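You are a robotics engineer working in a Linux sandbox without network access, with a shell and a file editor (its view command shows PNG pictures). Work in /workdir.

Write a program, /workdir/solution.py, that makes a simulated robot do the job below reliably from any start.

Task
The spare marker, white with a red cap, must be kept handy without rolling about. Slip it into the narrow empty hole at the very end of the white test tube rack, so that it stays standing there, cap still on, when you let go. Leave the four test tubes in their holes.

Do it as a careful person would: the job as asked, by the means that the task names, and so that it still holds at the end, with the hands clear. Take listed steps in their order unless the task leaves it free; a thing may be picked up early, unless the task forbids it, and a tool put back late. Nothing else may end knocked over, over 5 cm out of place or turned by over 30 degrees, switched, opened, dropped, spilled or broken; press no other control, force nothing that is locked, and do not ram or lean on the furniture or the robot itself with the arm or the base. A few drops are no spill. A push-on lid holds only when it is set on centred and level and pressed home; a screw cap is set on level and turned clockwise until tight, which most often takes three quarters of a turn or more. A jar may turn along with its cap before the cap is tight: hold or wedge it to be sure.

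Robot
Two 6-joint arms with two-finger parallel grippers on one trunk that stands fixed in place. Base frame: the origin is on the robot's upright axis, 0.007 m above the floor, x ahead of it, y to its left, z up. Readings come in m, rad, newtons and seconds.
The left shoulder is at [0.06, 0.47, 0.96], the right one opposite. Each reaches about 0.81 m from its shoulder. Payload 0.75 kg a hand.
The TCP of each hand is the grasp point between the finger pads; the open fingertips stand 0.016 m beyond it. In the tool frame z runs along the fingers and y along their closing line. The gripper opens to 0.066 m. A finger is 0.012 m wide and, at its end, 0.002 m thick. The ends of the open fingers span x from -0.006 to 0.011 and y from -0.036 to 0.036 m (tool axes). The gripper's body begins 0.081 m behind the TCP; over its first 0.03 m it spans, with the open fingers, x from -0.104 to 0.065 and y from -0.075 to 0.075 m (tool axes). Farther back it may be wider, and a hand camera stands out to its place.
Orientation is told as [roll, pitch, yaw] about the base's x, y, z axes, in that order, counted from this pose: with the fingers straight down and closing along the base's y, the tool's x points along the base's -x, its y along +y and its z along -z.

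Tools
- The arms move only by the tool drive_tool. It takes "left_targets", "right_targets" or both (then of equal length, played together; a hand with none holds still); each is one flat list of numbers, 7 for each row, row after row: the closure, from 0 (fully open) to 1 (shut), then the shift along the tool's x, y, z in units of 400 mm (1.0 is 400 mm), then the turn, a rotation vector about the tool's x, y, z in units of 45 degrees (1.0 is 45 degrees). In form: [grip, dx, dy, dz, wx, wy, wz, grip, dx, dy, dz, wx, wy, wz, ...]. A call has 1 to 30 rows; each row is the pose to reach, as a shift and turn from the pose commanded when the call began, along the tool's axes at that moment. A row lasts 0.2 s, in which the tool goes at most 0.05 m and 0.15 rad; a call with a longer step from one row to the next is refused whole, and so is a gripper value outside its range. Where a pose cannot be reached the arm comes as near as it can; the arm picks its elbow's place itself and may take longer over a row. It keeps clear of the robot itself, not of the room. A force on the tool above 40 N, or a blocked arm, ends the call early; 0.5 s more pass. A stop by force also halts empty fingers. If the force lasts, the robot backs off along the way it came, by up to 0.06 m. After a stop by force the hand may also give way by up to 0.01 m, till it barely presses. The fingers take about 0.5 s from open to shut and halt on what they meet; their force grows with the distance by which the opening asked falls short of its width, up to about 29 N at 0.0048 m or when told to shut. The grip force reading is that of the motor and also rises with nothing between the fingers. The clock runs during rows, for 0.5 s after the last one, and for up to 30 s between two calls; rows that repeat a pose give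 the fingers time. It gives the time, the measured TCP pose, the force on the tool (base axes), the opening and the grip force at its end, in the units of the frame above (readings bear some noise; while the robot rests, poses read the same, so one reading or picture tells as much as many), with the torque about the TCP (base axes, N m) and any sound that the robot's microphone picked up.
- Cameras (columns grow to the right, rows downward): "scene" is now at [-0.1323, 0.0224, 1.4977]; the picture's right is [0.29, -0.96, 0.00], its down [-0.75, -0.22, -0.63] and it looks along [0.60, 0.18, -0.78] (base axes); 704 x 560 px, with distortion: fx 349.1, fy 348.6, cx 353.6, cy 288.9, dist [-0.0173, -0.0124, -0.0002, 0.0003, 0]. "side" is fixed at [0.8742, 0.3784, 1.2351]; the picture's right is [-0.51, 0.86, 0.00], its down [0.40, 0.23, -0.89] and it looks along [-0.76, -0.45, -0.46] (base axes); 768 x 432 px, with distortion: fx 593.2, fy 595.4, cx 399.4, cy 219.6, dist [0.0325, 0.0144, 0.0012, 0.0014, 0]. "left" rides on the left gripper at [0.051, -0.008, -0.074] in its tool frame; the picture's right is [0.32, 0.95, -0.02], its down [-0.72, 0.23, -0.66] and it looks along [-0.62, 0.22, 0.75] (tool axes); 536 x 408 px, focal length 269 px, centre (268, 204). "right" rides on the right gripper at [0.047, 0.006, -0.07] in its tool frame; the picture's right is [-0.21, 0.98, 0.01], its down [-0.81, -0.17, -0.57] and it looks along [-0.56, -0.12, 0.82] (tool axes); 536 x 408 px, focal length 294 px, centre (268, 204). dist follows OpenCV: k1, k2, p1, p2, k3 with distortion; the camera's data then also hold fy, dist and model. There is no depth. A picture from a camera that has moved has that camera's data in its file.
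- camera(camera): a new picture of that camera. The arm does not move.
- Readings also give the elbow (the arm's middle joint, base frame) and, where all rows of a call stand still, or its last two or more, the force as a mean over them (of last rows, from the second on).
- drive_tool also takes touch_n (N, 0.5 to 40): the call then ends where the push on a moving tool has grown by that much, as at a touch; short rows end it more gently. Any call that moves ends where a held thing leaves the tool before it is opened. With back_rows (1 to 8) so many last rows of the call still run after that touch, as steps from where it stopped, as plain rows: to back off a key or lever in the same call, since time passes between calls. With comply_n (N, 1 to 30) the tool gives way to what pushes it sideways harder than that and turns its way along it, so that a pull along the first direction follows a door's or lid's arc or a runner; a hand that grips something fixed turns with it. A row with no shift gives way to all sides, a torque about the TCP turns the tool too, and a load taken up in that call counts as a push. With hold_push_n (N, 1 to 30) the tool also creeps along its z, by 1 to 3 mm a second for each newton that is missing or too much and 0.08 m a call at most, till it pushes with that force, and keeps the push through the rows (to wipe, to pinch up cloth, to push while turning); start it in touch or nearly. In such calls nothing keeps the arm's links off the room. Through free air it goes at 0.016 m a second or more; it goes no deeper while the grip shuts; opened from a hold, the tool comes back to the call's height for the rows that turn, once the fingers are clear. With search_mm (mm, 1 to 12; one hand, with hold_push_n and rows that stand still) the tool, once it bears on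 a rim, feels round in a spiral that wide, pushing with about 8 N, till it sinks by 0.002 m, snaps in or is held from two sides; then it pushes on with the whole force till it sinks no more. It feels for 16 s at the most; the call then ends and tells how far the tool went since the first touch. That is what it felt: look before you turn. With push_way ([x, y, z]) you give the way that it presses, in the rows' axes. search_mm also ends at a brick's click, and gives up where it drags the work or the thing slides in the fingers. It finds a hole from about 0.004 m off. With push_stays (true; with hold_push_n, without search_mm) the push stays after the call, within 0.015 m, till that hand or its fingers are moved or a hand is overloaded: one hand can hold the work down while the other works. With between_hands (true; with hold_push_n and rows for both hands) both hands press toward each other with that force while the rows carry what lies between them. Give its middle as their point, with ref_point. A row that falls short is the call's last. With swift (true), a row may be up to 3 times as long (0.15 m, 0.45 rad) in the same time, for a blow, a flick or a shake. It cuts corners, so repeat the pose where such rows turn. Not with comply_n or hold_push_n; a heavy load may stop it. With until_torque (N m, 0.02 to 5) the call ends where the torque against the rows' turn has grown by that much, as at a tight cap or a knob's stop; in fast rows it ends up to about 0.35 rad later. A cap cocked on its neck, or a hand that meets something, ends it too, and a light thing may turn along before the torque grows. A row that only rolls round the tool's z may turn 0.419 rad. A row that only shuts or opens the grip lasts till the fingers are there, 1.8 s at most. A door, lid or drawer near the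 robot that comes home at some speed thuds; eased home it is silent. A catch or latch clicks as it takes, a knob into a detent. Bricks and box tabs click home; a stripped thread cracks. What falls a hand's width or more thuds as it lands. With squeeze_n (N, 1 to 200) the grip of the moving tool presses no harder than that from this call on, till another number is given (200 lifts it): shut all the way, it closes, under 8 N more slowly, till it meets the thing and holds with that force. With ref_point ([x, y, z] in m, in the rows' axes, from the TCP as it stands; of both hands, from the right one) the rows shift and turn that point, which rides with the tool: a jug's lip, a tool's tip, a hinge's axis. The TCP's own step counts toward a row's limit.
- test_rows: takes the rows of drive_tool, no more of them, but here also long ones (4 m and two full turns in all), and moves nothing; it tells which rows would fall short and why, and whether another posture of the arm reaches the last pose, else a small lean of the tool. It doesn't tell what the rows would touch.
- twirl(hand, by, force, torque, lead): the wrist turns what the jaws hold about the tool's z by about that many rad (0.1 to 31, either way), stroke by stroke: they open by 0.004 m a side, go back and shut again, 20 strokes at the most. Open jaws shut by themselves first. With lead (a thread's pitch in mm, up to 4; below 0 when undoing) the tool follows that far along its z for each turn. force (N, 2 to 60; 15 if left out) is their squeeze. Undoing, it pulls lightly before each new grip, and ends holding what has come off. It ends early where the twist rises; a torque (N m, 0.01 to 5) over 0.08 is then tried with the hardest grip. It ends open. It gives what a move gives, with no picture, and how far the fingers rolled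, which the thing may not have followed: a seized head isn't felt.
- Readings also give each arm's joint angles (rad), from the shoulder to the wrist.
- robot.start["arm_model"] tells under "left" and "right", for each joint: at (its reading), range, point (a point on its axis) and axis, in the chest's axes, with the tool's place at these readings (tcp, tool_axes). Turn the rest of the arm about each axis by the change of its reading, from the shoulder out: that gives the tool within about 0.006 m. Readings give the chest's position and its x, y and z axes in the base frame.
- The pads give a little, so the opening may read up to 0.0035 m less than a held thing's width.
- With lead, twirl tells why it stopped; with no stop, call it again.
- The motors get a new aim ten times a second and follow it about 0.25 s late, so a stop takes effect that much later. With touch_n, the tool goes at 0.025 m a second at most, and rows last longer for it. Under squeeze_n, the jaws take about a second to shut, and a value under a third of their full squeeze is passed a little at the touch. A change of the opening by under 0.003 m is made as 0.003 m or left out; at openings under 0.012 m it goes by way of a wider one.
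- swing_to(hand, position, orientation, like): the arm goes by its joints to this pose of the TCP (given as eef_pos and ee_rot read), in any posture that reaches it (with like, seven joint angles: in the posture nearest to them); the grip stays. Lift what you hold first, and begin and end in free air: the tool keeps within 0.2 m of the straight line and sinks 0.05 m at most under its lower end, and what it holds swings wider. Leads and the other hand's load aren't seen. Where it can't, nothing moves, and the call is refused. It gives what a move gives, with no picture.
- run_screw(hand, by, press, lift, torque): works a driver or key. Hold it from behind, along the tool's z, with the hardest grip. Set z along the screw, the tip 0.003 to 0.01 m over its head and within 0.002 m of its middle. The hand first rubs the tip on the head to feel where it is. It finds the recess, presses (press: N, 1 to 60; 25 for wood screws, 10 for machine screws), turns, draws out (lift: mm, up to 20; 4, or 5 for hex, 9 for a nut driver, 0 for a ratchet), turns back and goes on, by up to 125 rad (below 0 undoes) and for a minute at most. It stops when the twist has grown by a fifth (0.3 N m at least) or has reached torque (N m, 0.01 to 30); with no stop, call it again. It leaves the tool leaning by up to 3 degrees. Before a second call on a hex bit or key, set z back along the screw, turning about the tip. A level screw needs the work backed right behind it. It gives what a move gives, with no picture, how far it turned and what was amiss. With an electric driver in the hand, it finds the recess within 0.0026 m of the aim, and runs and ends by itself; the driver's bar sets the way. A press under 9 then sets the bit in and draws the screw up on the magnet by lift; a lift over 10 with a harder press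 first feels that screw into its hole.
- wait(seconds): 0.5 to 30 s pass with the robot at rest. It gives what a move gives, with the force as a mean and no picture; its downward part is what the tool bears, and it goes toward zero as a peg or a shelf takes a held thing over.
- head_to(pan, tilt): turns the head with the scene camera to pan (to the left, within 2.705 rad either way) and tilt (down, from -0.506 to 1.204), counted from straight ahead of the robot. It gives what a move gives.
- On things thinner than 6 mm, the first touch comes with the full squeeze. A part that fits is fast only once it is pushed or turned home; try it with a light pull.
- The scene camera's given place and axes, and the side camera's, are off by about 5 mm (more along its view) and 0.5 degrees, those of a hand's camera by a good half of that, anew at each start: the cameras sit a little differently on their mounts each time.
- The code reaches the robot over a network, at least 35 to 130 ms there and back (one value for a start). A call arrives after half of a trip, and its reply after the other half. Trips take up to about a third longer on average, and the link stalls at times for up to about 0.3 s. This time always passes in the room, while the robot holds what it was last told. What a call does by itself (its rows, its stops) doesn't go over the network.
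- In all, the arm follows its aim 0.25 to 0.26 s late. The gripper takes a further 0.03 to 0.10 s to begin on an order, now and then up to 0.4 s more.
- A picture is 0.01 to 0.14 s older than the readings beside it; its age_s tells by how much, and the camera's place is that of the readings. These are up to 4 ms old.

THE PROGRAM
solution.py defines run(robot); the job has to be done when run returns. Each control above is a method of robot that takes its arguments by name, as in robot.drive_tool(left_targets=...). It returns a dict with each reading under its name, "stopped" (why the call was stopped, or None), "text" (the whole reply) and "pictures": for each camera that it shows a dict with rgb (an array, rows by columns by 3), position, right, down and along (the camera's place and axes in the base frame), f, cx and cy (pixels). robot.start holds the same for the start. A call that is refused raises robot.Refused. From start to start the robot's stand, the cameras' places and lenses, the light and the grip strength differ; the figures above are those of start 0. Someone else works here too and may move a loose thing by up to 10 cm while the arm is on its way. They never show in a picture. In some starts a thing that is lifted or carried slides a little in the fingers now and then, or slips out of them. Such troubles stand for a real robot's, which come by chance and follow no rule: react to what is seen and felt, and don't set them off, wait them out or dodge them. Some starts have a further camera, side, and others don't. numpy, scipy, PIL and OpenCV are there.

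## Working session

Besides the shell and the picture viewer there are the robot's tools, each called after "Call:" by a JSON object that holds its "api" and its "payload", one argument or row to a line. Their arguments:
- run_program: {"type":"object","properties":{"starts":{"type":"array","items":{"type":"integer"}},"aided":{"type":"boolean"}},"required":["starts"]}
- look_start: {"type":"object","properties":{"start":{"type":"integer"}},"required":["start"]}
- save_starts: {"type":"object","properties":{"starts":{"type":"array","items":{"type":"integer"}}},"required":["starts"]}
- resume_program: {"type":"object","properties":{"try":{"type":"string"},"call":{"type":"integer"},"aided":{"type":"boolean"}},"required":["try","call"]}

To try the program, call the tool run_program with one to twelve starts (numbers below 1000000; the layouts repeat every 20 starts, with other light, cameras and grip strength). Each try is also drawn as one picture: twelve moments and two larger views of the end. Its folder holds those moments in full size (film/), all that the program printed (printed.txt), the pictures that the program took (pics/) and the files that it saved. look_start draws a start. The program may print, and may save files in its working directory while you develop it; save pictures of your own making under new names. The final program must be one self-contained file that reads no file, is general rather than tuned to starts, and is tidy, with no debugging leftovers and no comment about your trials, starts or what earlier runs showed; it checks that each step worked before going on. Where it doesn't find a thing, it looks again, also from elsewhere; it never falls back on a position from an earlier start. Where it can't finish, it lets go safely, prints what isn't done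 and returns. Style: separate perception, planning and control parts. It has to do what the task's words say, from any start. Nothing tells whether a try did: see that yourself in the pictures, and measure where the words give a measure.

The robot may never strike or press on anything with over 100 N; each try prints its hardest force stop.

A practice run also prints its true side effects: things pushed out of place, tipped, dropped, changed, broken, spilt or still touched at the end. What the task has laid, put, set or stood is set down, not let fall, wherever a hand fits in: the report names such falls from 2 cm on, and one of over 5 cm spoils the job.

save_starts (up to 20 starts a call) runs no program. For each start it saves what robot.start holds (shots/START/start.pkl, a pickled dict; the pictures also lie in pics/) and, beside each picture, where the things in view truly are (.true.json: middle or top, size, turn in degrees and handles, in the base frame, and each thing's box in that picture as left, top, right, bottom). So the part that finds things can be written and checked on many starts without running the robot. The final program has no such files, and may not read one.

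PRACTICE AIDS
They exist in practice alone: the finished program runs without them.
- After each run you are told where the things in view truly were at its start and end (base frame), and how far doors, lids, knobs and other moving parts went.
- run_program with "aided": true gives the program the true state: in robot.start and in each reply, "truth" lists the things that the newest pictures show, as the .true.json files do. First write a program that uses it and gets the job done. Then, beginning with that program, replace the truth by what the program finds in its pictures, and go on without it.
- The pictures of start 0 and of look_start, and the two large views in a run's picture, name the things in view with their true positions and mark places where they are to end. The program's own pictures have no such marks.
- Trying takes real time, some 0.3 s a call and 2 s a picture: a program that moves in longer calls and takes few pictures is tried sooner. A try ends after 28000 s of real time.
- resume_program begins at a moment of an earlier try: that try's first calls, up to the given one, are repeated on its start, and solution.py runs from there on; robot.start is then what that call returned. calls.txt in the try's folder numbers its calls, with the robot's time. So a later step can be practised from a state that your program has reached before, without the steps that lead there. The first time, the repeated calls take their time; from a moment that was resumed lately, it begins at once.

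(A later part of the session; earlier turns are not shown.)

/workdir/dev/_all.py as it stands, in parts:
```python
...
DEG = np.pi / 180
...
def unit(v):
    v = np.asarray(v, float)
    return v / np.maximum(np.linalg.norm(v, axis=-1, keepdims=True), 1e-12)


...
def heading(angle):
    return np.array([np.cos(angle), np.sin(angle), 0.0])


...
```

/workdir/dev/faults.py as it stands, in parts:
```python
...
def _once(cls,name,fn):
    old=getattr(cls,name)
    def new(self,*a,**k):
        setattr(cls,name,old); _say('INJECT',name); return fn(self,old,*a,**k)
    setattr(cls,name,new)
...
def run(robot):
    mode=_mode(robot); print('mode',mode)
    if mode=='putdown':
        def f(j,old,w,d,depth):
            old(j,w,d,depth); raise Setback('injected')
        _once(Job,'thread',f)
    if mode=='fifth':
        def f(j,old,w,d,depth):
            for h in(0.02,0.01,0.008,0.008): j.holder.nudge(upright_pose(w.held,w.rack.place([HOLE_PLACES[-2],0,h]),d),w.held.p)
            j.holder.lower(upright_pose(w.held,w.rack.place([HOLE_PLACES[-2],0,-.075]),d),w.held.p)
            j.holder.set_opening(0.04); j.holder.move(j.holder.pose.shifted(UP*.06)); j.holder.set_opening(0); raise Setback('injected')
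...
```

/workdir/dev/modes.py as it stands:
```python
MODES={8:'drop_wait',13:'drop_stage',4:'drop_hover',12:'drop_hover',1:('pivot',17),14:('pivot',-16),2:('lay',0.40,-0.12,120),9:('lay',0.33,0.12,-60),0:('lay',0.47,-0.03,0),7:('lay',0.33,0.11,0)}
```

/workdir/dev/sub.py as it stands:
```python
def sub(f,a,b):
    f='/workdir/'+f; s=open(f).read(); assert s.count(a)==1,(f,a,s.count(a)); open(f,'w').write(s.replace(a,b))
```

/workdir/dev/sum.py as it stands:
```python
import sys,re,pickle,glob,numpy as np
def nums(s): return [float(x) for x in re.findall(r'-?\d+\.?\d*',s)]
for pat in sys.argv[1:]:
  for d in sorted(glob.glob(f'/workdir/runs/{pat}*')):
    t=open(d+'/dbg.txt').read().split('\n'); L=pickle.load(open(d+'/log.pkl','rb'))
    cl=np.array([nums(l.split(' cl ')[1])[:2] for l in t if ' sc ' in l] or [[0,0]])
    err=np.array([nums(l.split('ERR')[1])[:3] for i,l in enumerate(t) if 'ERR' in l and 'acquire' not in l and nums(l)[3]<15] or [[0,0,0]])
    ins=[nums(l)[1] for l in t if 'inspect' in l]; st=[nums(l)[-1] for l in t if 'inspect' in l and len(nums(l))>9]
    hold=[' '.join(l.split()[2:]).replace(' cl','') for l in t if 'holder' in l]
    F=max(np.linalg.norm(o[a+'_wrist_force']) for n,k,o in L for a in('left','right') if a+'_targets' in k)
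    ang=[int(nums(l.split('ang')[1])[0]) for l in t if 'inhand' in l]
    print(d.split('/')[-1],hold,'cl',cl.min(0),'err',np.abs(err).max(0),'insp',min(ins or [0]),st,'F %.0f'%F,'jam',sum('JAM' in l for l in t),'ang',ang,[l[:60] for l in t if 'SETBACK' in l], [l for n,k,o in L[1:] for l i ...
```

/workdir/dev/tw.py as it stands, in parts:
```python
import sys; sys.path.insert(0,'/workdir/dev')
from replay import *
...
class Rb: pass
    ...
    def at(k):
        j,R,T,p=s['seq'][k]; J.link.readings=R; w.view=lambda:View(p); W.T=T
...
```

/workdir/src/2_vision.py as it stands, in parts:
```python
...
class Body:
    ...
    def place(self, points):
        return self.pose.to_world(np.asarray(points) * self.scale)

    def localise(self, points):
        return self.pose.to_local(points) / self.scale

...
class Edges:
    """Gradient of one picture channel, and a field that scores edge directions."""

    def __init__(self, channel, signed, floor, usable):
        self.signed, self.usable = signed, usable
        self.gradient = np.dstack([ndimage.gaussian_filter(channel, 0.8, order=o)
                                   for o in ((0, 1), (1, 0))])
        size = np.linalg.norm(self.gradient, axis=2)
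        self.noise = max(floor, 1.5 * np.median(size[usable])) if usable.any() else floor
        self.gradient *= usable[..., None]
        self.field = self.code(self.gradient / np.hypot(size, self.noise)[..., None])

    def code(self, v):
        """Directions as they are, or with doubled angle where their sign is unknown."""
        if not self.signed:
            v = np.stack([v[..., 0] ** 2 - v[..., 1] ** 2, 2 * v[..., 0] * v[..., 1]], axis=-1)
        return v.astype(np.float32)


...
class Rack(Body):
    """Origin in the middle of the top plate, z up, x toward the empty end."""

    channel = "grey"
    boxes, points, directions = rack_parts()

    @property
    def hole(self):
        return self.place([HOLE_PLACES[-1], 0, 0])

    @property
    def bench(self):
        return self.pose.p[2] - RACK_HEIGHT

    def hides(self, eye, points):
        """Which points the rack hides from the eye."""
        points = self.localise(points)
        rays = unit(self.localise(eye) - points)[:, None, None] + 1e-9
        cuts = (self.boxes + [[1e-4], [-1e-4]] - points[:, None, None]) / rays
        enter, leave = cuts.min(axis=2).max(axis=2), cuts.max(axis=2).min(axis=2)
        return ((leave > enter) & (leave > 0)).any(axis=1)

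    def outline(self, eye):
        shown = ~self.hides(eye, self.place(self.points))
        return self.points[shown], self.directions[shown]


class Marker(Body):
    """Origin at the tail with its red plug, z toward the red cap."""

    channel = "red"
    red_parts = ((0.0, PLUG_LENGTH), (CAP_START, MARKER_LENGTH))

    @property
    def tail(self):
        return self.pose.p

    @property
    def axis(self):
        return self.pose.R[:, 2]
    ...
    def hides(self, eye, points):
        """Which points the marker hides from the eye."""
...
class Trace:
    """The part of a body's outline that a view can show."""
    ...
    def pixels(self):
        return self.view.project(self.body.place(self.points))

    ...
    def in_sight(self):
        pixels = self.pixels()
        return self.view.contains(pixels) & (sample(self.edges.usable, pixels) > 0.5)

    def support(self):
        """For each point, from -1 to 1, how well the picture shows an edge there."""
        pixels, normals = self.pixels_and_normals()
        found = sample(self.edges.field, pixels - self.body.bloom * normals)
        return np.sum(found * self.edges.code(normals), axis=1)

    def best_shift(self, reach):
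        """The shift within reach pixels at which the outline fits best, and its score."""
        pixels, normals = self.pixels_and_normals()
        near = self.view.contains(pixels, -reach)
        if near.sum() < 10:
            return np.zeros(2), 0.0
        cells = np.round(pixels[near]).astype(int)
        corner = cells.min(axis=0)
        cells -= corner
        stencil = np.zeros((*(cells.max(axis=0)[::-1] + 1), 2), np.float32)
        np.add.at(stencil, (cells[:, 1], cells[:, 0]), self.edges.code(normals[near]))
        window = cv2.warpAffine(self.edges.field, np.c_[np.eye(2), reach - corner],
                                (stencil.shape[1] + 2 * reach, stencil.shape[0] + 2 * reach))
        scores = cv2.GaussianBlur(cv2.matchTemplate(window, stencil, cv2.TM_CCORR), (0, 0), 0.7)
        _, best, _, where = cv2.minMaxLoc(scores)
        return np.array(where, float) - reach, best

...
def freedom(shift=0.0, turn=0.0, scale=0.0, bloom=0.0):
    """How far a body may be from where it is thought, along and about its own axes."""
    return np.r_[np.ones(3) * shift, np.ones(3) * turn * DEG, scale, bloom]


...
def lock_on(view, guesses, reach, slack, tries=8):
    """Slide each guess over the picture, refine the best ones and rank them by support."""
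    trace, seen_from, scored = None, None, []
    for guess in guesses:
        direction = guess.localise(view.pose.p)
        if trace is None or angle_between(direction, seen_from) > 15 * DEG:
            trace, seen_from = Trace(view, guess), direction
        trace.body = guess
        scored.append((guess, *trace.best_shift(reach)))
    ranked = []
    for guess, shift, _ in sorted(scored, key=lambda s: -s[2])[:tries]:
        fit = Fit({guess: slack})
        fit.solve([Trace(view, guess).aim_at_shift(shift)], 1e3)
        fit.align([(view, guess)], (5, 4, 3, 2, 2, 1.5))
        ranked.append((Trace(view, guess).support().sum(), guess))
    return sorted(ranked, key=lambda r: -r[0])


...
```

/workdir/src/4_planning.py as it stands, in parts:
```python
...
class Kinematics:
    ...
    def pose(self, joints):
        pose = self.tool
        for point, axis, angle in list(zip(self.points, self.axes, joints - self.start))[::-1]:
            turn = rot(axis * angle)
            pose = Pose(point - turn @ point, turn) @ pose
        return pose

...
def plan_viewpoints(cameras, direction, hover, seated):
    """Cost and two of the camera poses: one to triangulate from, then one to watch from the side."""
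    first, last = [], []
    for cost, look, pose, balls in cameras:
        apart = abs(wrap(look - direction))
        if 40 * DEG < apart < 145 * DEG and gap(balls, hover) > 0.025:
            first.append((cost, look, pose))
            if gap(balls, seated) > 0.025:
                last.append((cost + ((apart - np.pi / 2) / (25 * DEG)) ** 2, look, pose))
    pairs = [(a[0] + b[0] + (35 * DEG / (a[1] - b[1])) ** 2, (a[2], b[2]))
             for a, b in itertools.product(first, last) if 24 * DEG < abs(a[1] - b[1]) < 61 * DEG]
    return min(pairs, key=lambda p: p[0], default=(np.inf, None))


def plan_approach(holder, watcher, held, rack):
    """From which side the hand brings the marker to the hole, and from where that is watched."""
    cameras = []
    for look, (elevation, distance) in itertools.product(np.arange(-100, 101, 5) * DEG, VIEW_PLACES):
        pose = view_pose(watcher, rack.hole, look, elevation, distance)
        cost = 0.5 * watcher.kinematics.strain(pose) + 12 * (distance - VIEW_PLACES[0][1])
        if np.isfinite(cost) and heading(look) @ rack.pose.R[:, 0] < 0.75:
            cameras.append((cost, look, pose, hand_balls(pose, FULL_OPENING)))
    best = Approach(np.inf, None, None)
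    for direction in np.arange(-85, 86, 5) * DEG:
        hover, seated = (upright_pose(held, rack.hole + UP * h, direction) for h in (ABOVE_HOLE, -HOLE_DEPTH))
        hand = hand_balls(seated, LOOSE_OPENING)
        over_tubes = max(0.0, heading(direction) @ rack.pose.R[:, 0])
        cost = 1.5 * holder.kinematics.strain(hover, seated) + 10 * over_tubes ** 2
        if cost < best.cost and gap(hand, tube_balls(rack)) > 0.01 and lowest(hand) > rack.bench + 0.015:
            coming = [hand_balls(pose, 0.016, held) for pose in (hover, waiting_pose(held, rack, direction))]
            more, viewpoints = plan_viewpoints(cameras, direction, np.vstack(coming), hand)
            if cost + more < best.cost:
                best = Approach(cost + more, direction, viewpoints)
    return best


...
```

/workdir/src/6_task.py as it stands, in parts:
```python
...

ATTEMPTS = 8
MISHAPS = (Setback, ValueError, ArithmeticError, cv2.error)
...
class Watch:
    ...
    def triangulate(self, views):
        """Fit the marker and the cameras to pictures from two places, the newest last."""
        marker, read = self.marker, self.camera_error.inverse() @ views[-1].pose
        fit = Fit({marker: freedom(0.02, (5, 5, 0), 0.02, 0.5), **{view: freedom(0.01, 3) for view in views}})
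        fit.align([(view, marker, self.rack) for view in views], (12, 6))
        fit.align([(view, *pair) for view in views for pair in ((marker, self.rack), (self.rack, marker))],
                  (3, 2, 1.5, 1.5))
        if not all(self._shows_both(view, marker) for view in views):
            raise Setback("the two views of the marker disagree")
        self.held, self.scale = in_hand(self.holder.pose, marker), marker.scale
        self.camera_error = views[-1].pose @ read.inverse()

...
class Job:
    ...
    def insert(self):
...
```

View /workdir/tmp/a.png

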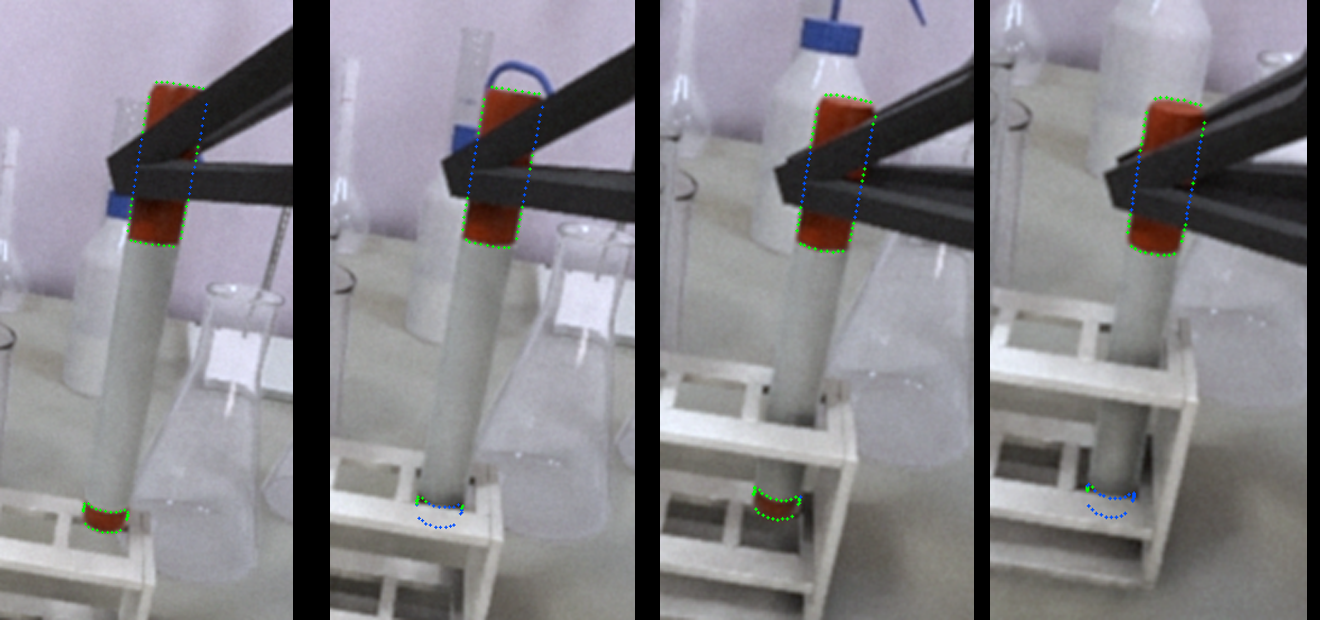

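```bash
cd /workdir && export OMP_NUM_THREADS=1; cat > tmp/e.py <<'E'
import sys; sys.path.insert(0,'/workdir/dev')
from sub import sub
V='src/2_vision.py'
sub(V,'''    channel = "grey"
''','''    channel, least_support = "grey", 0.0
''')
sub(V,'''    channel = "red"
''','''    channel, least_support = "red", 0.5
''')
sub(V,'''    def hides(self, eye, points):
        """Which points the rack hides from the eye."""
        points = self.localise(points)
        rays = unit(self.localise(eye) - points)[:, None, None] + 1e-9
        cuts = (self.boxes + [[1e-4], [-1e-4]] - points[:, None, None]) / rays''','''    def hides(self, eye, points, margin=(0.0, 0.0, 0.002)):
        """Which points the rack, grown by a margin, hides from the eye."""
        points = self.localise(points)
        rays = unit(self.localise(eye) - points)[:, None, None] + 1e-9
        cuts = (self.boxes + np.outer((-1, 1), margin) - points[:, None, None]) / rays''')
sub(V,'self.hides(eye, self.place(self.points))','self.hides(eye, self.place(self.points), -1e-4)')
sub(V,'''    def best_shift(self, reach):''','''    def score(self):
        """Edges that show count for the body, missing ones against it, hidden ones not at all."""
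        return self.support().sum() - self.body.least_support * self.in_sight().sum()

    def best_shift(self, reach):''')
sub(V,'''        stencil = np.zeros((*(cells.max(axis=0)[::-1] + 1), 2), np.float32)
        np.add.at(stencil, (cells[:, 1], cells[:, 0]), self.edges.code(normals[near]))
''','''        stencil = np.zeros((*(cells.max(axis=0)[::-1] + 1), 3), np.float32)
        weights = np.c_[self.edges.code(normals[near]), np.full(len(cells), -self.body.least_support)]
        np.add.at(stencil, (cells[:, 1], cells[:, 0]), weights)
''')
sub(V,'''        self.field = self.code(self.gradient / np.hypot(size, self.noise)[..., None])
''','''        self.field = np.dstack([self.code(self.gradient / np.hypot(size, self.noise)[..., None]), usable])
''')
sub(V,'''found * self.edges.code(normals)''','''found[:, :2] * self.edges.code(normals)''')
sub(V,'Trace(view, guess).support().sum()','Trace(view, guess).score()')
sub(V,'rank them by support','rank them by their score')
sub(V,'and a field that scores edge directions.','and a field of its edge directions and usable pixels.')
P='src/4_planning.py'
sub(P,'if 40 * DEG < apart < 145','if 29 * DEG < apart < 145')
sub(P,'if 24 * DEG < abs(a[1] - b[1])','if 14 * DEG < abs(a[1] - b[1])')
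sub(P,'''        if np.isfinite(cost) and heading(look) @ rack.pose.R[:, 0] < 0.75:''','''        if np.isfinite(cost) and -0.915 < heading(look) @ rack.pose.R[:, 0] < 0.75:''')
sub('src/6_task.py','freedom(0.02, (5, 5, 0), 0.02, 0.5)','freedom(0.02, (5, 5, 0), 0.003, 0.5)')
E
python3 tmp/e.py; sed -i 's/^g=grip.*//' dev/t4.py; (cd dev; python3 t4.py); python3 dev/tw.py lr | cut -c1-110
```

```text
 0 n   3 | left 3.8 tilt 25 az 0 str 0.73 v 30/0.32 65/0.26 | right 5.4 tilt 17 az 75 str 0.93 v -45/0.23 -5/0.23 0.7s
 1 n   1 | left 4.6 tilt 25 az 0 str 0.70 v 40/0.32 65/0.26 | right 6.0 tilt 17 az 75 str 0.93 v -45/0.23 -5/0.23 0.7s
 2 n  -1 | left 6.0 tilt 25 az 0 str 0.72 v 30/0.32 65/0.26 | right 1.3 tilt 25 az 80 str 0.87 v -45/0.23 0/0.23 0.8s
 3 n  11 | left 6.1 tilt 17 az 10 str 0.77 v 45/0.32 75/0.26 | right 4.5 tilt 25 az 70 str 0.92 v 10/0.26 -30/0.23 0.7s
 4 n -11 | left 4.7 tilt 25 az -10 str 0.66 v 30/0.32 55/0.26 | right 7.8 tilt 17 az 70 str 0.95 v -55/0.23 -10/0.23 0.7s
 5 n  11 | none | right 1.5 tilt 25 az 85 str 0.83 v -35/0.23 0/0.23 0.4s
 6 n -13 | left 10.4 tilt 25 az -15 str 0.76 v 30/0.32 50/0.32 | right 0.4 tilt 25 az 85 str 0.80 v -60/0.23 0/0.22 0.7s
 7 n   1 | left 5.7 tilt 25 az 0 str 0.70 v 45/0.32 65/0.26 | right 2.8 tilt 25 az 75 str 0.90 v -45/0.23 -5/0.23 0.8s
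 8 n  -2 | left 6.9 tilt 25 az -5 str 0.84 v 25/0.32 60/0.26 | right 0.7 tilt 25 az 80 str 0.83 v -50/0.23 -5/0.23 0.7s
 9 n -10 | left 4.1 tilt 25 az -10 str 0.64 v 20/0.32 55/0.26 | right 1.9 tilt 25 az 80 str 0.89 v -55/0.23 -5/0.23 0.8s
10 n -21 | left 5.8 tilt 25 az 0 str 0.78 v 35/0.32 95/0.23 | right 0.4 tilt 25 az 85 str 0.83 v -60/0.22 0/0.23 0.8s
11 n  -1 | left 5.7 tilt 25 az 0 str 0.68 v 45/0.32 65/0.26 | right 3.0 tilt 25 az 75 str 0.90 v -45/0.23 -5/0.22 0.7s
12 n   0 | left 5.1 tilt 25 az 0 str 0.74 v 40/0.32 65/0.26 | right 1.0 tilt 25 az 80 str 0.85 v -45/0.22 0/0.23 0.8s
13 n  -3 | left 4.6 tilt 25 az -5 str 0.65 v 35/0.32 60/0.26 | right 3.8 tilt 25 az 75 str 0.92 v -50/0.22 -5/0.23 0.7s
14 n  15 | left 7.3 tilt 25 az 15 str 0.88 v 50/0.32 80/0.26 | right 2.6 tilt 25 az 70 str 0.89 v 15/0.26 -30/0.23 0.6s
15 n   8 | left 7.0 tilt 25 az 5 str 0.81 v 40/0.32 70/0.26 | right 0.8 tilt 25 az 85 str 0.83 v -40/0.23 5/0.23 0.7s
16 n -10 | left 4.0 tilt 25 az -10 str 0.59 v 25/0.32 55/0.26 | right 2.4 tilt 25 az 80 str 0.90 v -55/0.23 -5/0.23 0.8s
17 n   1 | left 4.5 tilt 25 az 0 str 0.68 v 30/0.32 65/0.26 | right 2.9 tilt 25 az 75 str 0.90 v -45/0.23 -5/0.23 0.7s
18 n  21 | left 5.6 tilt 17 az 20 str 0.71 v 55/0.32 85/0.26 | right 6.1 tilt 17 az 75 str 0.92 v 20/0.26 -25/0.23 0.7s
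19 n  19 | left 5.2 tilt 25 az 20 str 0.77 v 60/0.32 85/0.26 | right 3.6 tilt 25 az 75 str 0.91 v 15/0.26 -25/0.22 0.7s
09_0:27  l acq  1.8  1.9 az  -47   -7 cl 0.57 0.67 0.92 sc 0.999 |  1.3  -1.5   1.1   0.3  -0.2
09_11:48  l acq  3.3  2.1 az  -50   -4 cl 0.54 0.67 0.89 sc 1.003 | -1.8   0.2   0.0  -0.4  -0.4
09_13:25  l acq  1.9  2.1 az  -55   -4 cl 0.51 0.69 0.91 sc 1.001 |  0.5   0.3   0.9  -0.1   0.4
09_4:28  l acq  5.6  6.1 the rack is not where it was
09_9:25  r acq  1.8  1.4 az -135  -85 cl 0.72 0.73 0.95 sc 0.998 |  0.5  -0.6   0.5  -0.0  -0.6
10_110:26  r acq  1.1  0.6 az -127  -68 cl 0.73 0.73 0.96 sc 0.999 |  0.7   0.4   0.2  -0.3  -0.0
10_112:27  r acq  2.1  2.0 az -136  -89 cl 0.77 0.78 0.96 sc 0.998 | -0.1   0.5   1.5   0.9  -0.5
10_114:28  r acq  1.7  1.8 az  -94 -134 cl 0.67 0.67 0.95 sc 1.002 |  0.3   0.8   0.4   1.1   0.3
10_115:25  r acq  2.0  2.8 az -136  -96 cl 0.74 0.73 0.96 sc 0.999 |  0.9  -1.9   1.5   0.1   0.8
10_116:28  r acq  1.7  2.0 az -141  -80 cl 0.79 0.79 0.95 sc 0.997 |  0.3  -0.0   1.2   0.6  -0.2
10_117:26  r acq  1.5  1.8 az -134  -96 cl 0.74 0.75 0.95 sc 0.998 |  0.4  -0.7   1.2  -0.0   0.5
10_119:26  l acq  1.4  2.2 az  -49  -12 cl 0.58 0.66 0.91 sc 1.001 | -1.2  -0.3   0.3  -1.1   0.4
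10_18:28  l acq  1.7  1.9 az  -44  -14 cl 0.59 0.64 0.88 sc 1.001 | -0.1   0.9   1.5  -0.8   0.3
11_202:26  r acq  1.0  1.0 az -137  -92 cl 0.78 0.78 0.95 sc 0.998 | -0.5  -1.1   1.1   0.9   0.4
11_206:25  r acq  1.7  1.6 az -137  -77 cl 0.75 0.75 0.96 sc 0.997 |  0.1  -1.0   1.2   0.1  -0.5
11_206:82  r acq  1.6  1.8 az -137  -78 cl 0.75 0.75 0.95 sc 0.998 | -0.1  -0.2   1.9   0.1  -0.7
11_210:49  r acq  0.9  1.4 az -128  -67 cl 0.72 0.72 0.95 sc 0.998 |  0.2   0.4   0.7  -0.0   0.2
11_215:27  r acq  1.7  2.1 az -137  -96 cl 0.76 0.76 0.96 sc 0.997 |  0.8  -0.4   1.1   0.1  -0.5
12_200:63  l acq  2.8  1.8 az  -43   -7 cl 0.62 0.65 0.79 sc 1.003 | -8.8   6.7  -1.5  -5.9   4.8
12_200:196 l acq  2.4  2.4 az  -43   -7 cl 0.64 0.60 0.81 sc 1.002 |-11.3   8.6  -1.8  -6.8   5.6
12_200:291 r acq  1.6  1.3 az  -84 -124 cl 0.75 0.75 0.94 sc 0.999 |  0.3  -0.8   1.8  -0.2  -0.5
12_201:33  l acq  4.8  4.8 az  -49  -10 cl 0.49 0.62 0.93 sc 1.002 | -2.5   1.2   0.9  -0.6   0.1
12_201:86  l acq  2.8  2.5 az  -49   -9 cl 0.50 0.50 0.89 sc 1.002 | -2.1   1.2   1.6  -1.0   0.6
12_201:140 r acq  5.8  1.4 az -137  -98 cl 0.67 0.67 0.93 sc 0.998 |  0.1  -0.3   1.5   0.2   0.4
12_202:67  r acq  1.0  1.7 az -137  -92 cl 0.77 0.77 0.96 sc 0.998 |  0.2  -1.0   1.5  -0.1   0.5
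12_204:52  l acq  3.6  3.6 az  -52   -3 cl 0.61 the two views of the marker disagree
12_204:126 l acq  2.7  2.6 az  -52   -3 cl 0.60 0.59 0.94 sc 1.002 | -1.2  -0.9   0.5  -0.8   0.6
12_204:226 l acq  4.4  3.5 az  -53   -3 cl 0.62 0.48 0.93 sc 1.002 | -2.6   2.2   0.6  -1.7   1.3
12_204:282 l acq  4.2  3.8 az  -50   -7 cl 0.54 0.47 0.93 sc 1.003 | -3.7   4.6   0.6  -3.2   2.3
12_207:90  l acq  2.6  2.7 az  -48   -1 cl 0.45 0.65 0.89 sc 1.000 | -0.7   0.6   1.8  -0.2   0.0
12_208:54  r acq  1.5  1.9 az -135  -94 cl 0.77 0.77 0.92 sc 0.997 |  0.5  -0.8   1.8  -0.3  -0.4
12_208:138 r acq  1.6  1.0 az -136  -94 cl 0.78 0.77 0.95 sc 0.993 |  0.5  -2.0   1.3  -0.2  -0.1
12_209:70  r acq  1.9  1.7 az -135  -84 cl 0.68 0.68 0.95 sc 0.999 |  0.9  -0.2   0.9  -0.1   0.6
12_212:29  r acq  1.6  2.0 az -134  -90 cl 0.76 0.76 0.96 sc 0.998 |  0.0   0.1   1.7  -0.4   0.2
12_212:85  l acq  1.6  2.7 az  -34    3 cl 0.45 0.68 0.94 sc 1.004 | -4.5   3.1  -0.6  -1.2   0.7
12_213:54  l acq  1.0  0.9 az  -55   -8 cl 0.59 0.69 0.89 sc 0.999 |  0.5  -0.8   0.1   0.4   0.0
12_214:35  r acq  1.2  1.3 az  -94 -134 cl 0.69 0.70 0.96 sc 1.001 |  0.8   0.1   0.9   0.2   0.4
n 35 of 37 mean  -0.9   0.5   0.9  -0.6   0.5 rms   2.8   2.2   1.2   1.7   1.4
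```

```bash
cd /workdir && sed -i 's/^ATTEMPTS = 8/ATTEMPTS = 12/' src/6_task.py && python3 - <<'E'
import sys; sys.path.insert(0,'/workdir/dev')
from sub import sub
sub('dev/faults.py',"    if mode=='putdown':","""    if mode in('left','right'):
        def f(j,old,m):
            [a for a in j.arms if a.name!=mode][0].failures=5; return old(j,m)
        _once(Job,'pick',f)
    if mode=='putdown':""")
E
echo "MODES={k:'left' for k in range(20)}" > dev/modes.py; dev/build.sh dev/modes.py dev/faults.py
```

```text
(no output)
```

Call:
{"api": "run_program", "payload": {
  "starts": [200,201,204,218,203,304,313,319],
  "aided": true
}}

```text
start 200: the program ran to its end; ended at 117 s after 71 calls; force stops 0; side effects: none; picture: runs/013_start200/film.png
truly, at the start (base frame, m): marker middle [0.376, -0.014, 0.8], turned -91.0 degrees; sixth rack hole top [0.491, 0.123, 0.797], turned -87.0 degrees; test tube middle [0.485, 0.227, 0.872], turned -87.0 degrees; test tube middle [0.484, 0.253, 0.872], turned -87.0 degrees; test tube middle [0.487, 0.201, 0.872], turned -87.0 degrees; test tube middle [0.488, 0.175, 0.872], turned -87.0 degrees; test tube rack middle [0.488, 0.188, 0.83], turned -87.0 degrees; marker cap middle [0.324, -0.013, 0.8], turned -91.0 degrees; stirring rod middle [0.567, -0.275, 0.796], turned -87.0 degrees; conical flask middle [0.658, -0.128, 0.865], turned -121.0 degrees; conical flask middle [0.63, 0.108, 0.865], turned -116.0 degrees; lab beaker middle [0.646, 0.322, 0.84], turned -24.0 degrees; lab beaker middle [0.716, 0.244, 0.84], turned -103.0 degrees; bottle cap middle [0.688, 0.456, 0.946], turned -79.0 degrees; dial middle [0.696, -0.356, 0.84], turned to 0.0 degrees (shut 0.0, open 355.0);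 sample bottle middle [0.688, 0.456, 0.872], turned -79.0 degrees
truly, at the end (base frame, m): marker middle [0.494, 0.125, 0.859], turned 31.0 degrees; sixth rack hole top [0.491, 0.123, 0.797], turned -87.0 degrees; test tube middle [0.484, 0.253, 0.872], turned -87.0 degrees; test tube middle [0.485, 0.227, 0.872], turned -87.0 degrees; test tube middle [0.487, 0.201, 0.872], turned -87.0 degrees; test tube middle [0.488, 0.175, 0.872], turned -87.0 degrees; marker cap middle [0.494, 0.125, 0.911], turned 31.0 degrees; test tube rack middle [0.488, 0.188, 0.83], turned -87.0 degrees; stirring rod middle [0.567, -0.275, 0.796], turned -87.0 degrees; lab beaker middle [0.646, 0.322, 0.84], turned -24.0 degrees; bottle cap middle [0.688, 0.456, 0.946], turned -79.0 degrees
truly, parts that move: dial turns from 0 (shut) to 355 (open) degrees: 0 at the start, 0 to 0 on the way, 0 at the end; right glassware cupboard door turns from 0 (shut) to 108 (open) degrees: 0 at the start, 0 to 0 on the way, 0 at the end; left glassware cupboard door turns from 0 (shut) to 108 (open) degrees: 0 at the start, 0 to 0 on the way, 0 at the end
mode left
The marker stands in the end hole of the rack.

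start 201: the program ran to its end; ended at 119 s after 73 calls; force stops 0; side effects: none; picture: runs/013_start201/film.png
truly, at the start (base frame, m): marker middle [0.364, -0.003, 0.8], turned -89.0 degrees; sixth rack hole top [0.48, 0.139, 0.797], turned -89.0 degrees; test tube middle [0.476, 0.269, 0.872], turned -89.0 degrees; test tube middle [0.477, 0.243, 0.872], turned -89.0 degrees; test tube middle [0.478, 0.217, 0.872], turned -89.0 degrees; test tube middle [0.478, 0.191, 0.872], turned -89.0 degrees; test tube rack middle [0.478, 0.204, 0.83], turned -89.0 degrees; marker cap middle [0.312, -0.004, 0.8], turned -89.0 degrees; lab beaker middle [0.663, 0.224, 0.84], turned -76.0 degrees; bottle cap middle [0.664, 0.48, 0.946], turned -66.0 degrees; sample bottle middle [0.664, 0.48, 0.872], turned -66.0 degrees; stirring rod middle [0.541, -0.276, 0.796], turned -120.0 degrees; conical flask middle [0.689, 0.111, 0.865], turned -55.0 degrees; bottle cap middle [0.622, 0.574, 0.946], turned -97.0 degrees; lab beaker middle [0.725, 0.393, 0.84], turned -64.0 degrees; conical flask middle [0.663, -0.134, 0.865], turned -104.0 degrees
truly, at the end (base frame, m): marker middle [0.48, 0.135, 0.859], turned 23.0 degrees; sixth rack hole top [0.481, 0.137, 0.797], turned -88.0 degrees; test tube middle [0.477, 0.267, 0.872], turned -88.0 degrees; test tube middle [0.478, 0.241, 0.872], turned -88.0 degrees; test tube middle [0.478, 0.215, 0.872], turned -88.0 degrees; test tube middle [0.479, 0.189, 0.872], turned -88.0 degrees; marker cap middle [0.48, 0.135, 0.912], turned 23.0 degrees; test tube rack middle [0.479, 0.202, 0.83], turned -88.0 degrees; stirring rod middle [0.541, -0.276, 0.796], turned -120.0 degrees; bottle cap middle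 [0.664, 0.48, 0.946], turned -66.0 degrees; bottle cap middle [0.622, 0.574, 0.946], turned -97.0 degrees; sample bottle middle [0.664, 0.48, 0.872], turned -66.0 degrees; lab beaker middle [0.663, 0.224, 0.84], turned -76.0 degrees; sample bottle middle [0.622, 0.574, 0.872], turned -97.0 degrees
truly, parts that move: right glassware cupboard door turns from 0 (shut) to 108 (open) degrees: 0 at the start, 0 to 0 on the way, 0 at the end; left glassware cupboard door turns from 0 (shut) to 108 (open) degrees: 0 at the start, 0 to 0 on the way, 0 at the end; dial turns from 0 (shut) to 355 (open) degrees: 0 at the start, 0 to 0 on the way, 0 at the end
mode left
The marker stands in the end hole of the rack.

start 204: the program ran to its end; ended at 123 s after 72 calls; force stops 0; side effects: none; picture: runs/013_start204/film.png
truly, at the start (base frame, m): marker middle [0.374, 0.0, 0.817], turned -87.0 degrees; sixth rack hole top [0.485, 0.152, 0.814], turned -101.0 degrees; marker cap middle [0.322, -0.002, 0.817], turned -87.0 degrees; test tube middle [0.495, 0.203, 0.889], turned -101.0 degrees; test tube middle [0.5, 0.228, 0.889], turned -101.0 degrees; test tube middle [0.505, 0.254, 0.889], turned -101.0 degrees; test tube middle [0.51, 0.279, 0.889], turned -101.0 degrees; test tube rack middle [0.498, 0.215, 0.847], turned -101.0 degrees; stirring rod middle [0.628, -0.236, 0.813], turned -78.0 degrees; conical flask middle [0.71, -0.096, 0.882], turned -139.0 degrees; lab beaker middle [0.623, 0.297, 0.857], turned -84.0 degrees; conical flask middle [0.725, 0.035, 0.882], turned -104.0 degrees; conical flask middle [0.684, 0.147, 0.882], turned -129.0 degrees
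truly, at the end (base frame, m): marker middle [0.484, 0.15, 0.876], turned 7.0 degrees; sixth rack hole top [0.485, 0.152, 0.814], turned -101.0 degrees; test tube middle [0.51, 0.279, 0.889], turned -101.0 degrees; test tube middle [0.505, 0.254, 0.889], turned -101.0 degrees; test tube middle [0.5, 0.228, 0.889], turned -101.0 degrees; marker cap middle [0.484, 0.15, 0.929], turned 7.0 degrees; test tube middle [0.495, 0.203, 0.889], turned -101.0 degrees; test tube rack middle [0.497, 0.216, 0.847], turned -101.0 degrees; lab beaker middle [0.623, 0.297, 0.857], turned -84.0 degrees; bottle cap middle [0.662, 0.479, 0.963], turned -91.0 degrees; bottle cap middle [0.616, 0.584, 0.963], turned -95.0 degrees; stirring rod middle [0.628, -0.236, 0.813], turned -78.0 degrees; sample bottle middle [0.662, 0.479, 0.889], turned -91.0 degrees
truly, parts that move: right glassware cupboard door turns from 0 (shut) to 108 (open) degrees: 0 at the start, 0 to 0 on the way, 0 at the end; left glassware cupboard door turns from 0 (shut) to 108 (open) degrees: 0 at the start, 0 to 0 on the way, 0 at the end
mode left
The marker stands in the end hole of the rack.

start 218: the program ran to its end; ended at 116 s after 70 calls; force stops 0; side effects: none; picture: runs/013_start218/film.png
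truly, at the start (base frame, m): marker middle [0.308, 0.015, 0.812], turned -87.0 degrees; sixth rack hole top [0.431, 0.167, 0.809], turned -69.0 degrees; test tube middle [0.403, 0.24, 0.884], turned -69.0 degrees; test tube middle [0.394, 0.264, 0.884], turned -69.0 degrees; test tube middle [0.412, 0.216, 0.884], turned -69.0 degrees; test tube middle [0.385, 0.289, 0.884], turned -69.0 degrees; marker cap middle [0.256, 0.012, 0.812], turned -87.0 degrees; test tube rack middle [0.408, 0.228, 0.842], turned -69.0 degrees; conical flask middle [0.59, 0.023, 0.877], turned -19.0 degrees; conical flask middle [0.634, -0.089, 0.877], turned -87.0 degrees; stirring rod middle [0.524, -0.247, 0.808], turned -80.0 degrees; conical flask middle [0.648, 0.13, 0.877], turned -139.0 degrees; bottle cap middle [0.586, 0.491, 0.958], turned -113.0 degrees; lab beaker middle [0.634, 0.286, 0.852], turned -71.0 degrees; marker middle [0.7, -0.189, 0.812], turned 74.0 degrees; lab beaker middle [0.636, 0.399, 0.852], turned -25.0 degrees
truly, at the end (base frame, m): marker middle [0.433, 0.17, 0.871], turned 45.0 degrees; sixth rack hole top [0.431, 0.167, 0.809], turned -69.0 degrees; test tube middle [0.385, 0.289, 0.884], turned -69.0 degrees; test tube middle [0.394, 0.264, 0.884], turned -69.0 degrees; test tube middle [0.403, 0.24, 0.884], turned -69.0 degrees; test tube middle [0.412, 0.216, 0.884], turned -69.0 degrees; marker cap middle [0.433, 0.17, 0.924], turned 45.0 degrees; test tube rack middle [0.408, 0.228, 0.842], turned -69.0 degrees; bottle cap middle [0.586, 0.491, 0.958], turned -113.0 degrees; stirring rod middle [0.524, -0.247, 0.808], turned -80.0 degrees; bottle cap middle [0.544, 0.601, 0.958], turned -94.0 degrees; sample bottle middle [0.586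, 0.491, 0.884], turned -113.0 degrees; distiller power switch middle [0.649, -0.439, 0.898], turned to -0.0 degrees (shut 0.0, open 50.0); lab beaker middle [0.634, 0.286, 0.852], turned -71.0 degrees; dial middle [0.651, -0.304, 0.853], turned to 0.0 degrees (shut 0.0, open 355.0); lab beaker middle [0.636, 0.399, 0.852], turned -25.0 degrees
truly, parts that move: distiller power switch turns from 0 (shut) to 50 (open) degrees: -0 at the start, -0 to -0 on the way, -0 at the end; right glassware cupboard door turns from 0 (shut) to 108 (open) degrees: 0 at the start, 0 to 0 on the way, 0 at the end; left glassware cupboard door turns from 0 (shut) to 108 (open) degrees: 0 at the start, 0 to 0 on the way, 0 at the end; dial turns from 0 (shut) to 355 (open) degrees: 0 at the start, 0 to 0 on the way, 0 at the end
mode left
The marker stands in the end hole of the rack.

start 203: the program ran to its end; ended at 122 s after 69 calls; force stops 0; side effects: none; picture: runs/013_start203/film.png
truly, at the start (base frame, m): marker middle [0.343, -0.03, 0.811], turned -88.0 degrees; sixth rack hole top [0.483, 0.113, 0.808], turned -79.0 degrees; test tube middle [0.473, 0.164, 0.883], turned -79.0 degrees; test tube middle [0.468, 0.19, 0.883], turned -79.0 degrees; marker cap middle [0.291, -0.032, 0.811], turned -88.0 degrees; test tube middle [0.463, 0.215, 0.883], turned -79.0 degrees; test tube middle [0.458, 0.241, 0.883], turned -79.0 degrees; test tube rack middle [0.471, 0.177, 0.841], turned -79.0 degrees; stirring rod middle [0.543, -0.177, 0.807], turned -69.0 degrees; conical flask middle [0.618, -0.146, 0.876], turned -113.0 degrees; conical flask middle [0.576, 0.066, 0.876], turned -62.0 degrees; lab beaker middle [0.607, 0.33, 0.851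], turned -44.0 degrees; lab beaker middle [0.672, 0.215, 0.851], turned -49.0 degrees; conical flask middle [0.718, -0.041, 0.876], turned -21.0 degrees; dial middle [0.676, -0.359, 0.852], turned to 0.0 degrees (shut 0.0, open 355.0); marker middle [0.728, -0.245, 0.811], turned 72.0 degrees
truly, at the end (base frame, m): marker middle [0.483, 0.114, 0.87], turned 31.0 degrees; sixth rack hole top [0.483, 0.113, 0.808], turned -79.0 degrees; test tube middle [0.458, 0.241, 0.883], turned -79.0 degrees; test tube middle [0.463, 0.215, 0.883], turned -79.0 degrees; test tube middle [0.468, 0.19, 0.883], turned -79.0 degrees; test tube middle [0.473, 0.164, 0.883], turned -79.0 degrees; marker cap middle [0.483, 0.114, 0.923], turned 31.0 degrees; test tube rack middle [0.471, 0.177, 0.841], turned -79.0 degrees; bottle cap middle [0.621, 0.454, 0.957], turned -27.0 degrees; lab beaker middle [0.607, 0.33, 0.851], turned -44.0 degrees; stirring rod middle [0.543, -0.177, 0.807], turned -69.0 degrees; sample bottle middle [0.621, 0.455, 0.883], turned -27.0 degrees; sample bottle middle [0.596, 0.549, 0.883], turned -96.0 degrees; conical flask middle [0.618, -0.146, 0.876], turned -113.0 degrees; dial middle [0.676, -0.359, 0.852], turned to 0.0 degrees (shut 0.0, open 355.0); conical flask middle [0.576, 0.066, 0.876], turned -62.0 degrees
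truly, parts that move: dial turns from 0 (shut) to 355 (open) degrees: 0 at the start, 0 to 0 on the way, 0 at the end; right glassware cupboard door turns from 0 (shut) to 108 (open) degrees: 0 at the start, 0 to 0 on the way, 0 at the end; left glassware cupboard door turns from 0 (shut) to 108 (open) degrees: 0 at the start, 0 to 0 on the way, 0 at the end
mode left
The marker stands in the end hole of the rack.

start 304: the program ran to its end; ended at 122 s after 76 calls; force stops 0; side effects: none; picture: runs/013_start304/film.png
truly, at the start (base frame, m): marker middle [0.374, 0.0, 0.817], turned -87.0 degrees; sixth rack hole top [0.485, 0.152, 0.814], turned -101.0 degrees; test tube middle [0.495, 0.203, 0.889], turned -101.0 degrees; test tube middle [0.5, 0.228, 0.889], turned -101.0 degrees; test tube middle [0.505, 0.254, 0.889], turned -101.0 degrees; test tube middle [0.51, 0.279, 0.889], turned -101.0 degrees; test tube rack middle [0.498, 0.215, 0.847], turned -101.0 degrees; marker cap middle [0.322, -0.002, 0.817], turned -87.0 degrees; lab beaker middle [0.623, 0.296, 0.857], turned -84.0 degrees; conical flask middle [0.684, 0.147, 0.882], turned -129.0 degrees; lab beaker middle [0.726, 0.323, 0.857], turned 37.0 degrees; sample bottle middle [0.662, 0.479, 0.889], turned -91.0 degrees; bottle cap middle [0.616, 0.584, 0.963], turned -95.0 degrees; conical flask middle [0.725, 0.035, 0.882], turned -104.0 degrees; sample bottle middle [0.616, 0.584, 0.889], turned -95.0 degrees
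truly, at the end (base frame, m): marker middle [0.484, 0.15, 0.876], turned 7.0 degrees; sixth rack hole top [0.485, 0.152, 0.814], turned -101.0 degrees; test tube middle [0.51, 0.279, 0.889], turned -101.0 degrees; test tube middle [0.505, 0.254, 0.889], turned -101.0 degrees; test tube middle [0.5, 0.228, 0.889], turned -101.0 degrees; marker cap middle [0.484, 0.15, 0.929], turned 7.0 degrees; test tube middle [0.495, 0.203, 0.889], turned -101.0 degrees; test tube rack middle [0.498, 0.215, 0.847], turned -101.0 degrees; lab beaker middle [0.623, 0.296, 0.857], turned -84.0 degrees; bottle cap middle [0.662, 0.479, 0.963], turned -91.0 degrees; stirring rod middle [0.628, -0.236, 0.813], turned -78.0 degrees; sample bottle middle [0.662, 0.479, 0.889], turned -91.0 degrees
truly, parts that move: right glassware cupboard door turns from 0 (shut) to 108 (open) degrees: 0 at the start, 0 to 0 on the way, 0 at the end; left glassware cupboard door turns from 0 (shut) to 108 (open) degrees: 0 at the start, 0 to 0 on the way, 0 at the end
mode left
The marker stands in the end hole of the rack.

start 313: the program ran to its end; ended at 121 s after 75 calls; force stops 0; side effects: none; picture: runs/013_start313/film.png
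truly, at the start (base frame, m): marker middle [0.334, 0.005, 0.813], turned -85.0 degrees; sixth rack hole top [0.438, 0.141, 0.809], turned -93.0 degrees; test tube middle [0.442, 0.219, 0.884], turned -93.0 degrees; test tube middle [0.441, 0.193, 0.884], turned -93.0 degrees; test tube middle [0.443, 0.245, 0.884], turned -93.0 degrees; test tube middle [0.445, 0.271, 0.884], turned -93.0 degrees; test tube rack middle [0.441, 0.206, 0.843], turned -93.0 degrees; marker cap middle [0.282, 0.0, 0.813], turned -85.0 degrees; lab beaker middle [0.557, 0.307, 0.853], turned -43.0 degrees; conical flask middle [0.617, -0.114, 0.878], turned -114.0 degrees; stirring rod middle [0.527, -0.226, 0.809], turned -65.0 degrees; conical flask middle [0.667, -0.016, 0.878], turned -94.0 degrees; conical flask middle [0.67, 0.135, 0.878], turned -77.0 degrees; bottle cap middle [0.593, 0.499, 0.959], turned -139.0 degrees; lab beaker middle [0.659, 0.389, 0.853], turned 35.0 degrees; sample bottle middle [0.593, 0.499, 0.884], turned -139.0 degrees
truly, at the end (base frame, m): marker middle [0.44, 0.142, 0.872], turned 17.0 degrees; sixth rack hole top [0.438, 0.141, 0.809], turned -93.0 degrees; test tube middle [0.445, 0.271, 0.884], turned -93.0 degrees; test tube middle [0.443, 0.245, 0.884], turned -93.0 degrees; test tube middle [0.442, 0.219, 0.884], turned -93.0 degrees; test tube middle [0.441, 0.193, 0.884], turned -93.0 degrees; marker cap middle [0.44, 0.142, 0.924], turned 17.0 degrees; test tube rack middle [0.441, 0.206, 0.843], turned -93.0 degrees; lab beaker middle [0.557, 0.307, 0.853], turned -43.0 degrees; stirring rod middle [0.527, -0.226, 0.809], turned -65.0 degrees; sample bottle middle [0.593, 0.499, 0.884], turned -139.0 degrees; sample bottle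 middle [0.55, 0.599, 0.884], turned -92.0 degrees; lab beaker middle [0.659, 0.389, 0.853], turned 35.0 degrees; distiller power switch middle [0.691, -0.436, 0.899], turned to -0.0 degrees (shut 0.0, open 50.0); conical flask middle [0.617, -0.114, 0.878], turned -114.0 degrees
truly, parts that move: right glassware cupboard door turns from 0 (shut) to 108 (open) degrees: 0 at the start, 0 to 0 on the way, 0 at the end; left glassware cupboard door turns from 0 (shut) to 108 (open) degrees: 0 at the start, 0 to 0 on the way, 0 at the end; distiller power switch turns from 0 (shut) to 50 (open) degrees: -0 at the start, -0 to -0 on the way, -0 at the end
mode left
The marker stands in the end hole of the rack.

start 319: the program ran to its end; ended at 126 s after 76 calls; force stops 0; side effects: none; picture: runs/013_start319/film.png
truly, at the start (base frame, m): marker middle [0.323, -0.024, 0.809], turned -84.0 degrees; sixth rack hole top [0.432, 0.135, 0.805], turned -71.0 degrees; marker cap middle [0.271, -0.029, 0.809], turned -84.0 degrees; test tube middle [0.408, 0.209, 0.881], turned -71.0 degrees; test tube middle [0.416, 0.184, 0.881], turned -71.0 degrees; test tube middle [0.399, 0.234, 0.881], turned -71.0 degrees; test tube middle [0.391, 0.258, 0.881], turned -71.0 degrees; stirring rod middle [0.545, -0.156, 0.805], turned -59.0 degrees; test tube rack middle [0.412, 0.197, 0.839], turned -71.0 degrees; conical flask middle [0.62, -0.11, 0.874], turned -93.0 degrees; conical flask middle [0.566, 0.079, 0.874], turned -138.0 degrees; lab beaker middle [0.539, 0.221, 0.849], turned -125.0 degrees; conical flask middle [0.696, -0.01, 0.874], turned -52.0 degrees; lab beaker middle [0.564, 0.34, 0.849], turned 18.0 degrees; bottle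 cap middle [0.567, 0.464, 0.955], turned -28.0 degrees; marker middle [0.722, -0.211, 0.809], turned 76.0 degrees
truly, at the end (base frame, m): marker middle [0.433, 0.138, 0.868], turned 39.0 degrees; sixth rack hole top [0.433, 0.135, 0.805], turned -71.0 degrees; test tube middle [0.391, 0.258, 0.881], turned -71.0 degrees; test tube middle [0.399, 0.234, 0.881], turned -71.0 degrees; test tube middle [0.408, 0.209, 0.881], turned -71.0 degrees; test tube middle [0.416, 0.184, 0.881], turned -71.0 degrees; marker cap middle [0.433, 0.138, 0.92], turned 39.0 degrees; test tube rack middle [0.412, 0.197, 0.839], turned -71.0 degrees; bottle cap middle [0.567, 0.464, 0.955], turned -28.0 degrees; lab beaker middle [0.539, 0.221, 0.849], turned -125.0 degrees; lab beaker middle [0.564, 0.34, 0.849], turned 18.0 degrees; bottle cap middle [0.535, 0.572, 0.955], turned -92.0 degrees; sample bottle middle [0.567, 0.464, 0.88], turned -28.0 degrees; sample bottle middle [0.535, 0.572, 0.88], turned -92.0 degrees; stirring rod middle [0.545, -0.156, 0.805], turned -59.0 degrees; conical flask middle [0.566, 0.079, 0.874], turned -138.0 degrees
truly, parts that move: right glassware cupboard door turns from 0 (shut) to 108 (open) degrees: 0 at the start, 0 to 0 on the way, 0 at the end; left glassware cupboard door turns from 0 (shut) to 108 (open) degrees: 0 at the start, 0 to 0 on the way, 0 at the end; dial turns from 0 (shut) to 355 (open) degrees: 0 at the start, 0 to 0 on the way, 0 at the end
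mode left
The marker stands in the end hole of the rack.
```

```bash
cd /workdir && python3 dev/sum.py 013 | sed -E 's/ang \[[^]]*\]//' | cut -c1-260
```

```text
013_start200 ['left 25 0.83'] cl [0.57 0.88] err [0.6 0.5 1.2] insp 0.68 [0.99] F 27 jam 0  [] []
013_start201 ['left 25 0.80'] cl [0.58 0.89] err [4.  1.3 1.9] insp 0.65 [0.88] F 24 jam 0  [] []
013_start203 ['left 25 0.84'] cl [0.59 0.9 ] err [1.1 0.8 1.5] insp 0.66 [0.99] F 26 jam 0  [] []
013_start204 ['left 25 0.84'] cl [0.58 0.88] err [1.4 2.6 1.5] insp 0.69 [0.91] F 23 jam 0  [] []
013_start218 ['left 25 0.79'] cl [0.6 0.9] err [3.6 0.6 1.5] insp 0.67 [0.99] F 24 jam 0  [] []
013_start304 ['left 25 0.82'] cl [0.61 0.88] err [2.4 1.7 1.8] insp 0.69 [0.89] F 24 jam 0  [] []
013_start313 ['left 25 0.79'] cl [0.58 0.89] err [1.1 0.6 1.6] insp 0.68 [0.97] F 21 jam 0  [] []
013_start319 ['left 25 0.80'] cl [0.6  0.89] err [0.8 0.5 0.8] insp 0.69 [0.99] F 26 jam 0  [] []
```

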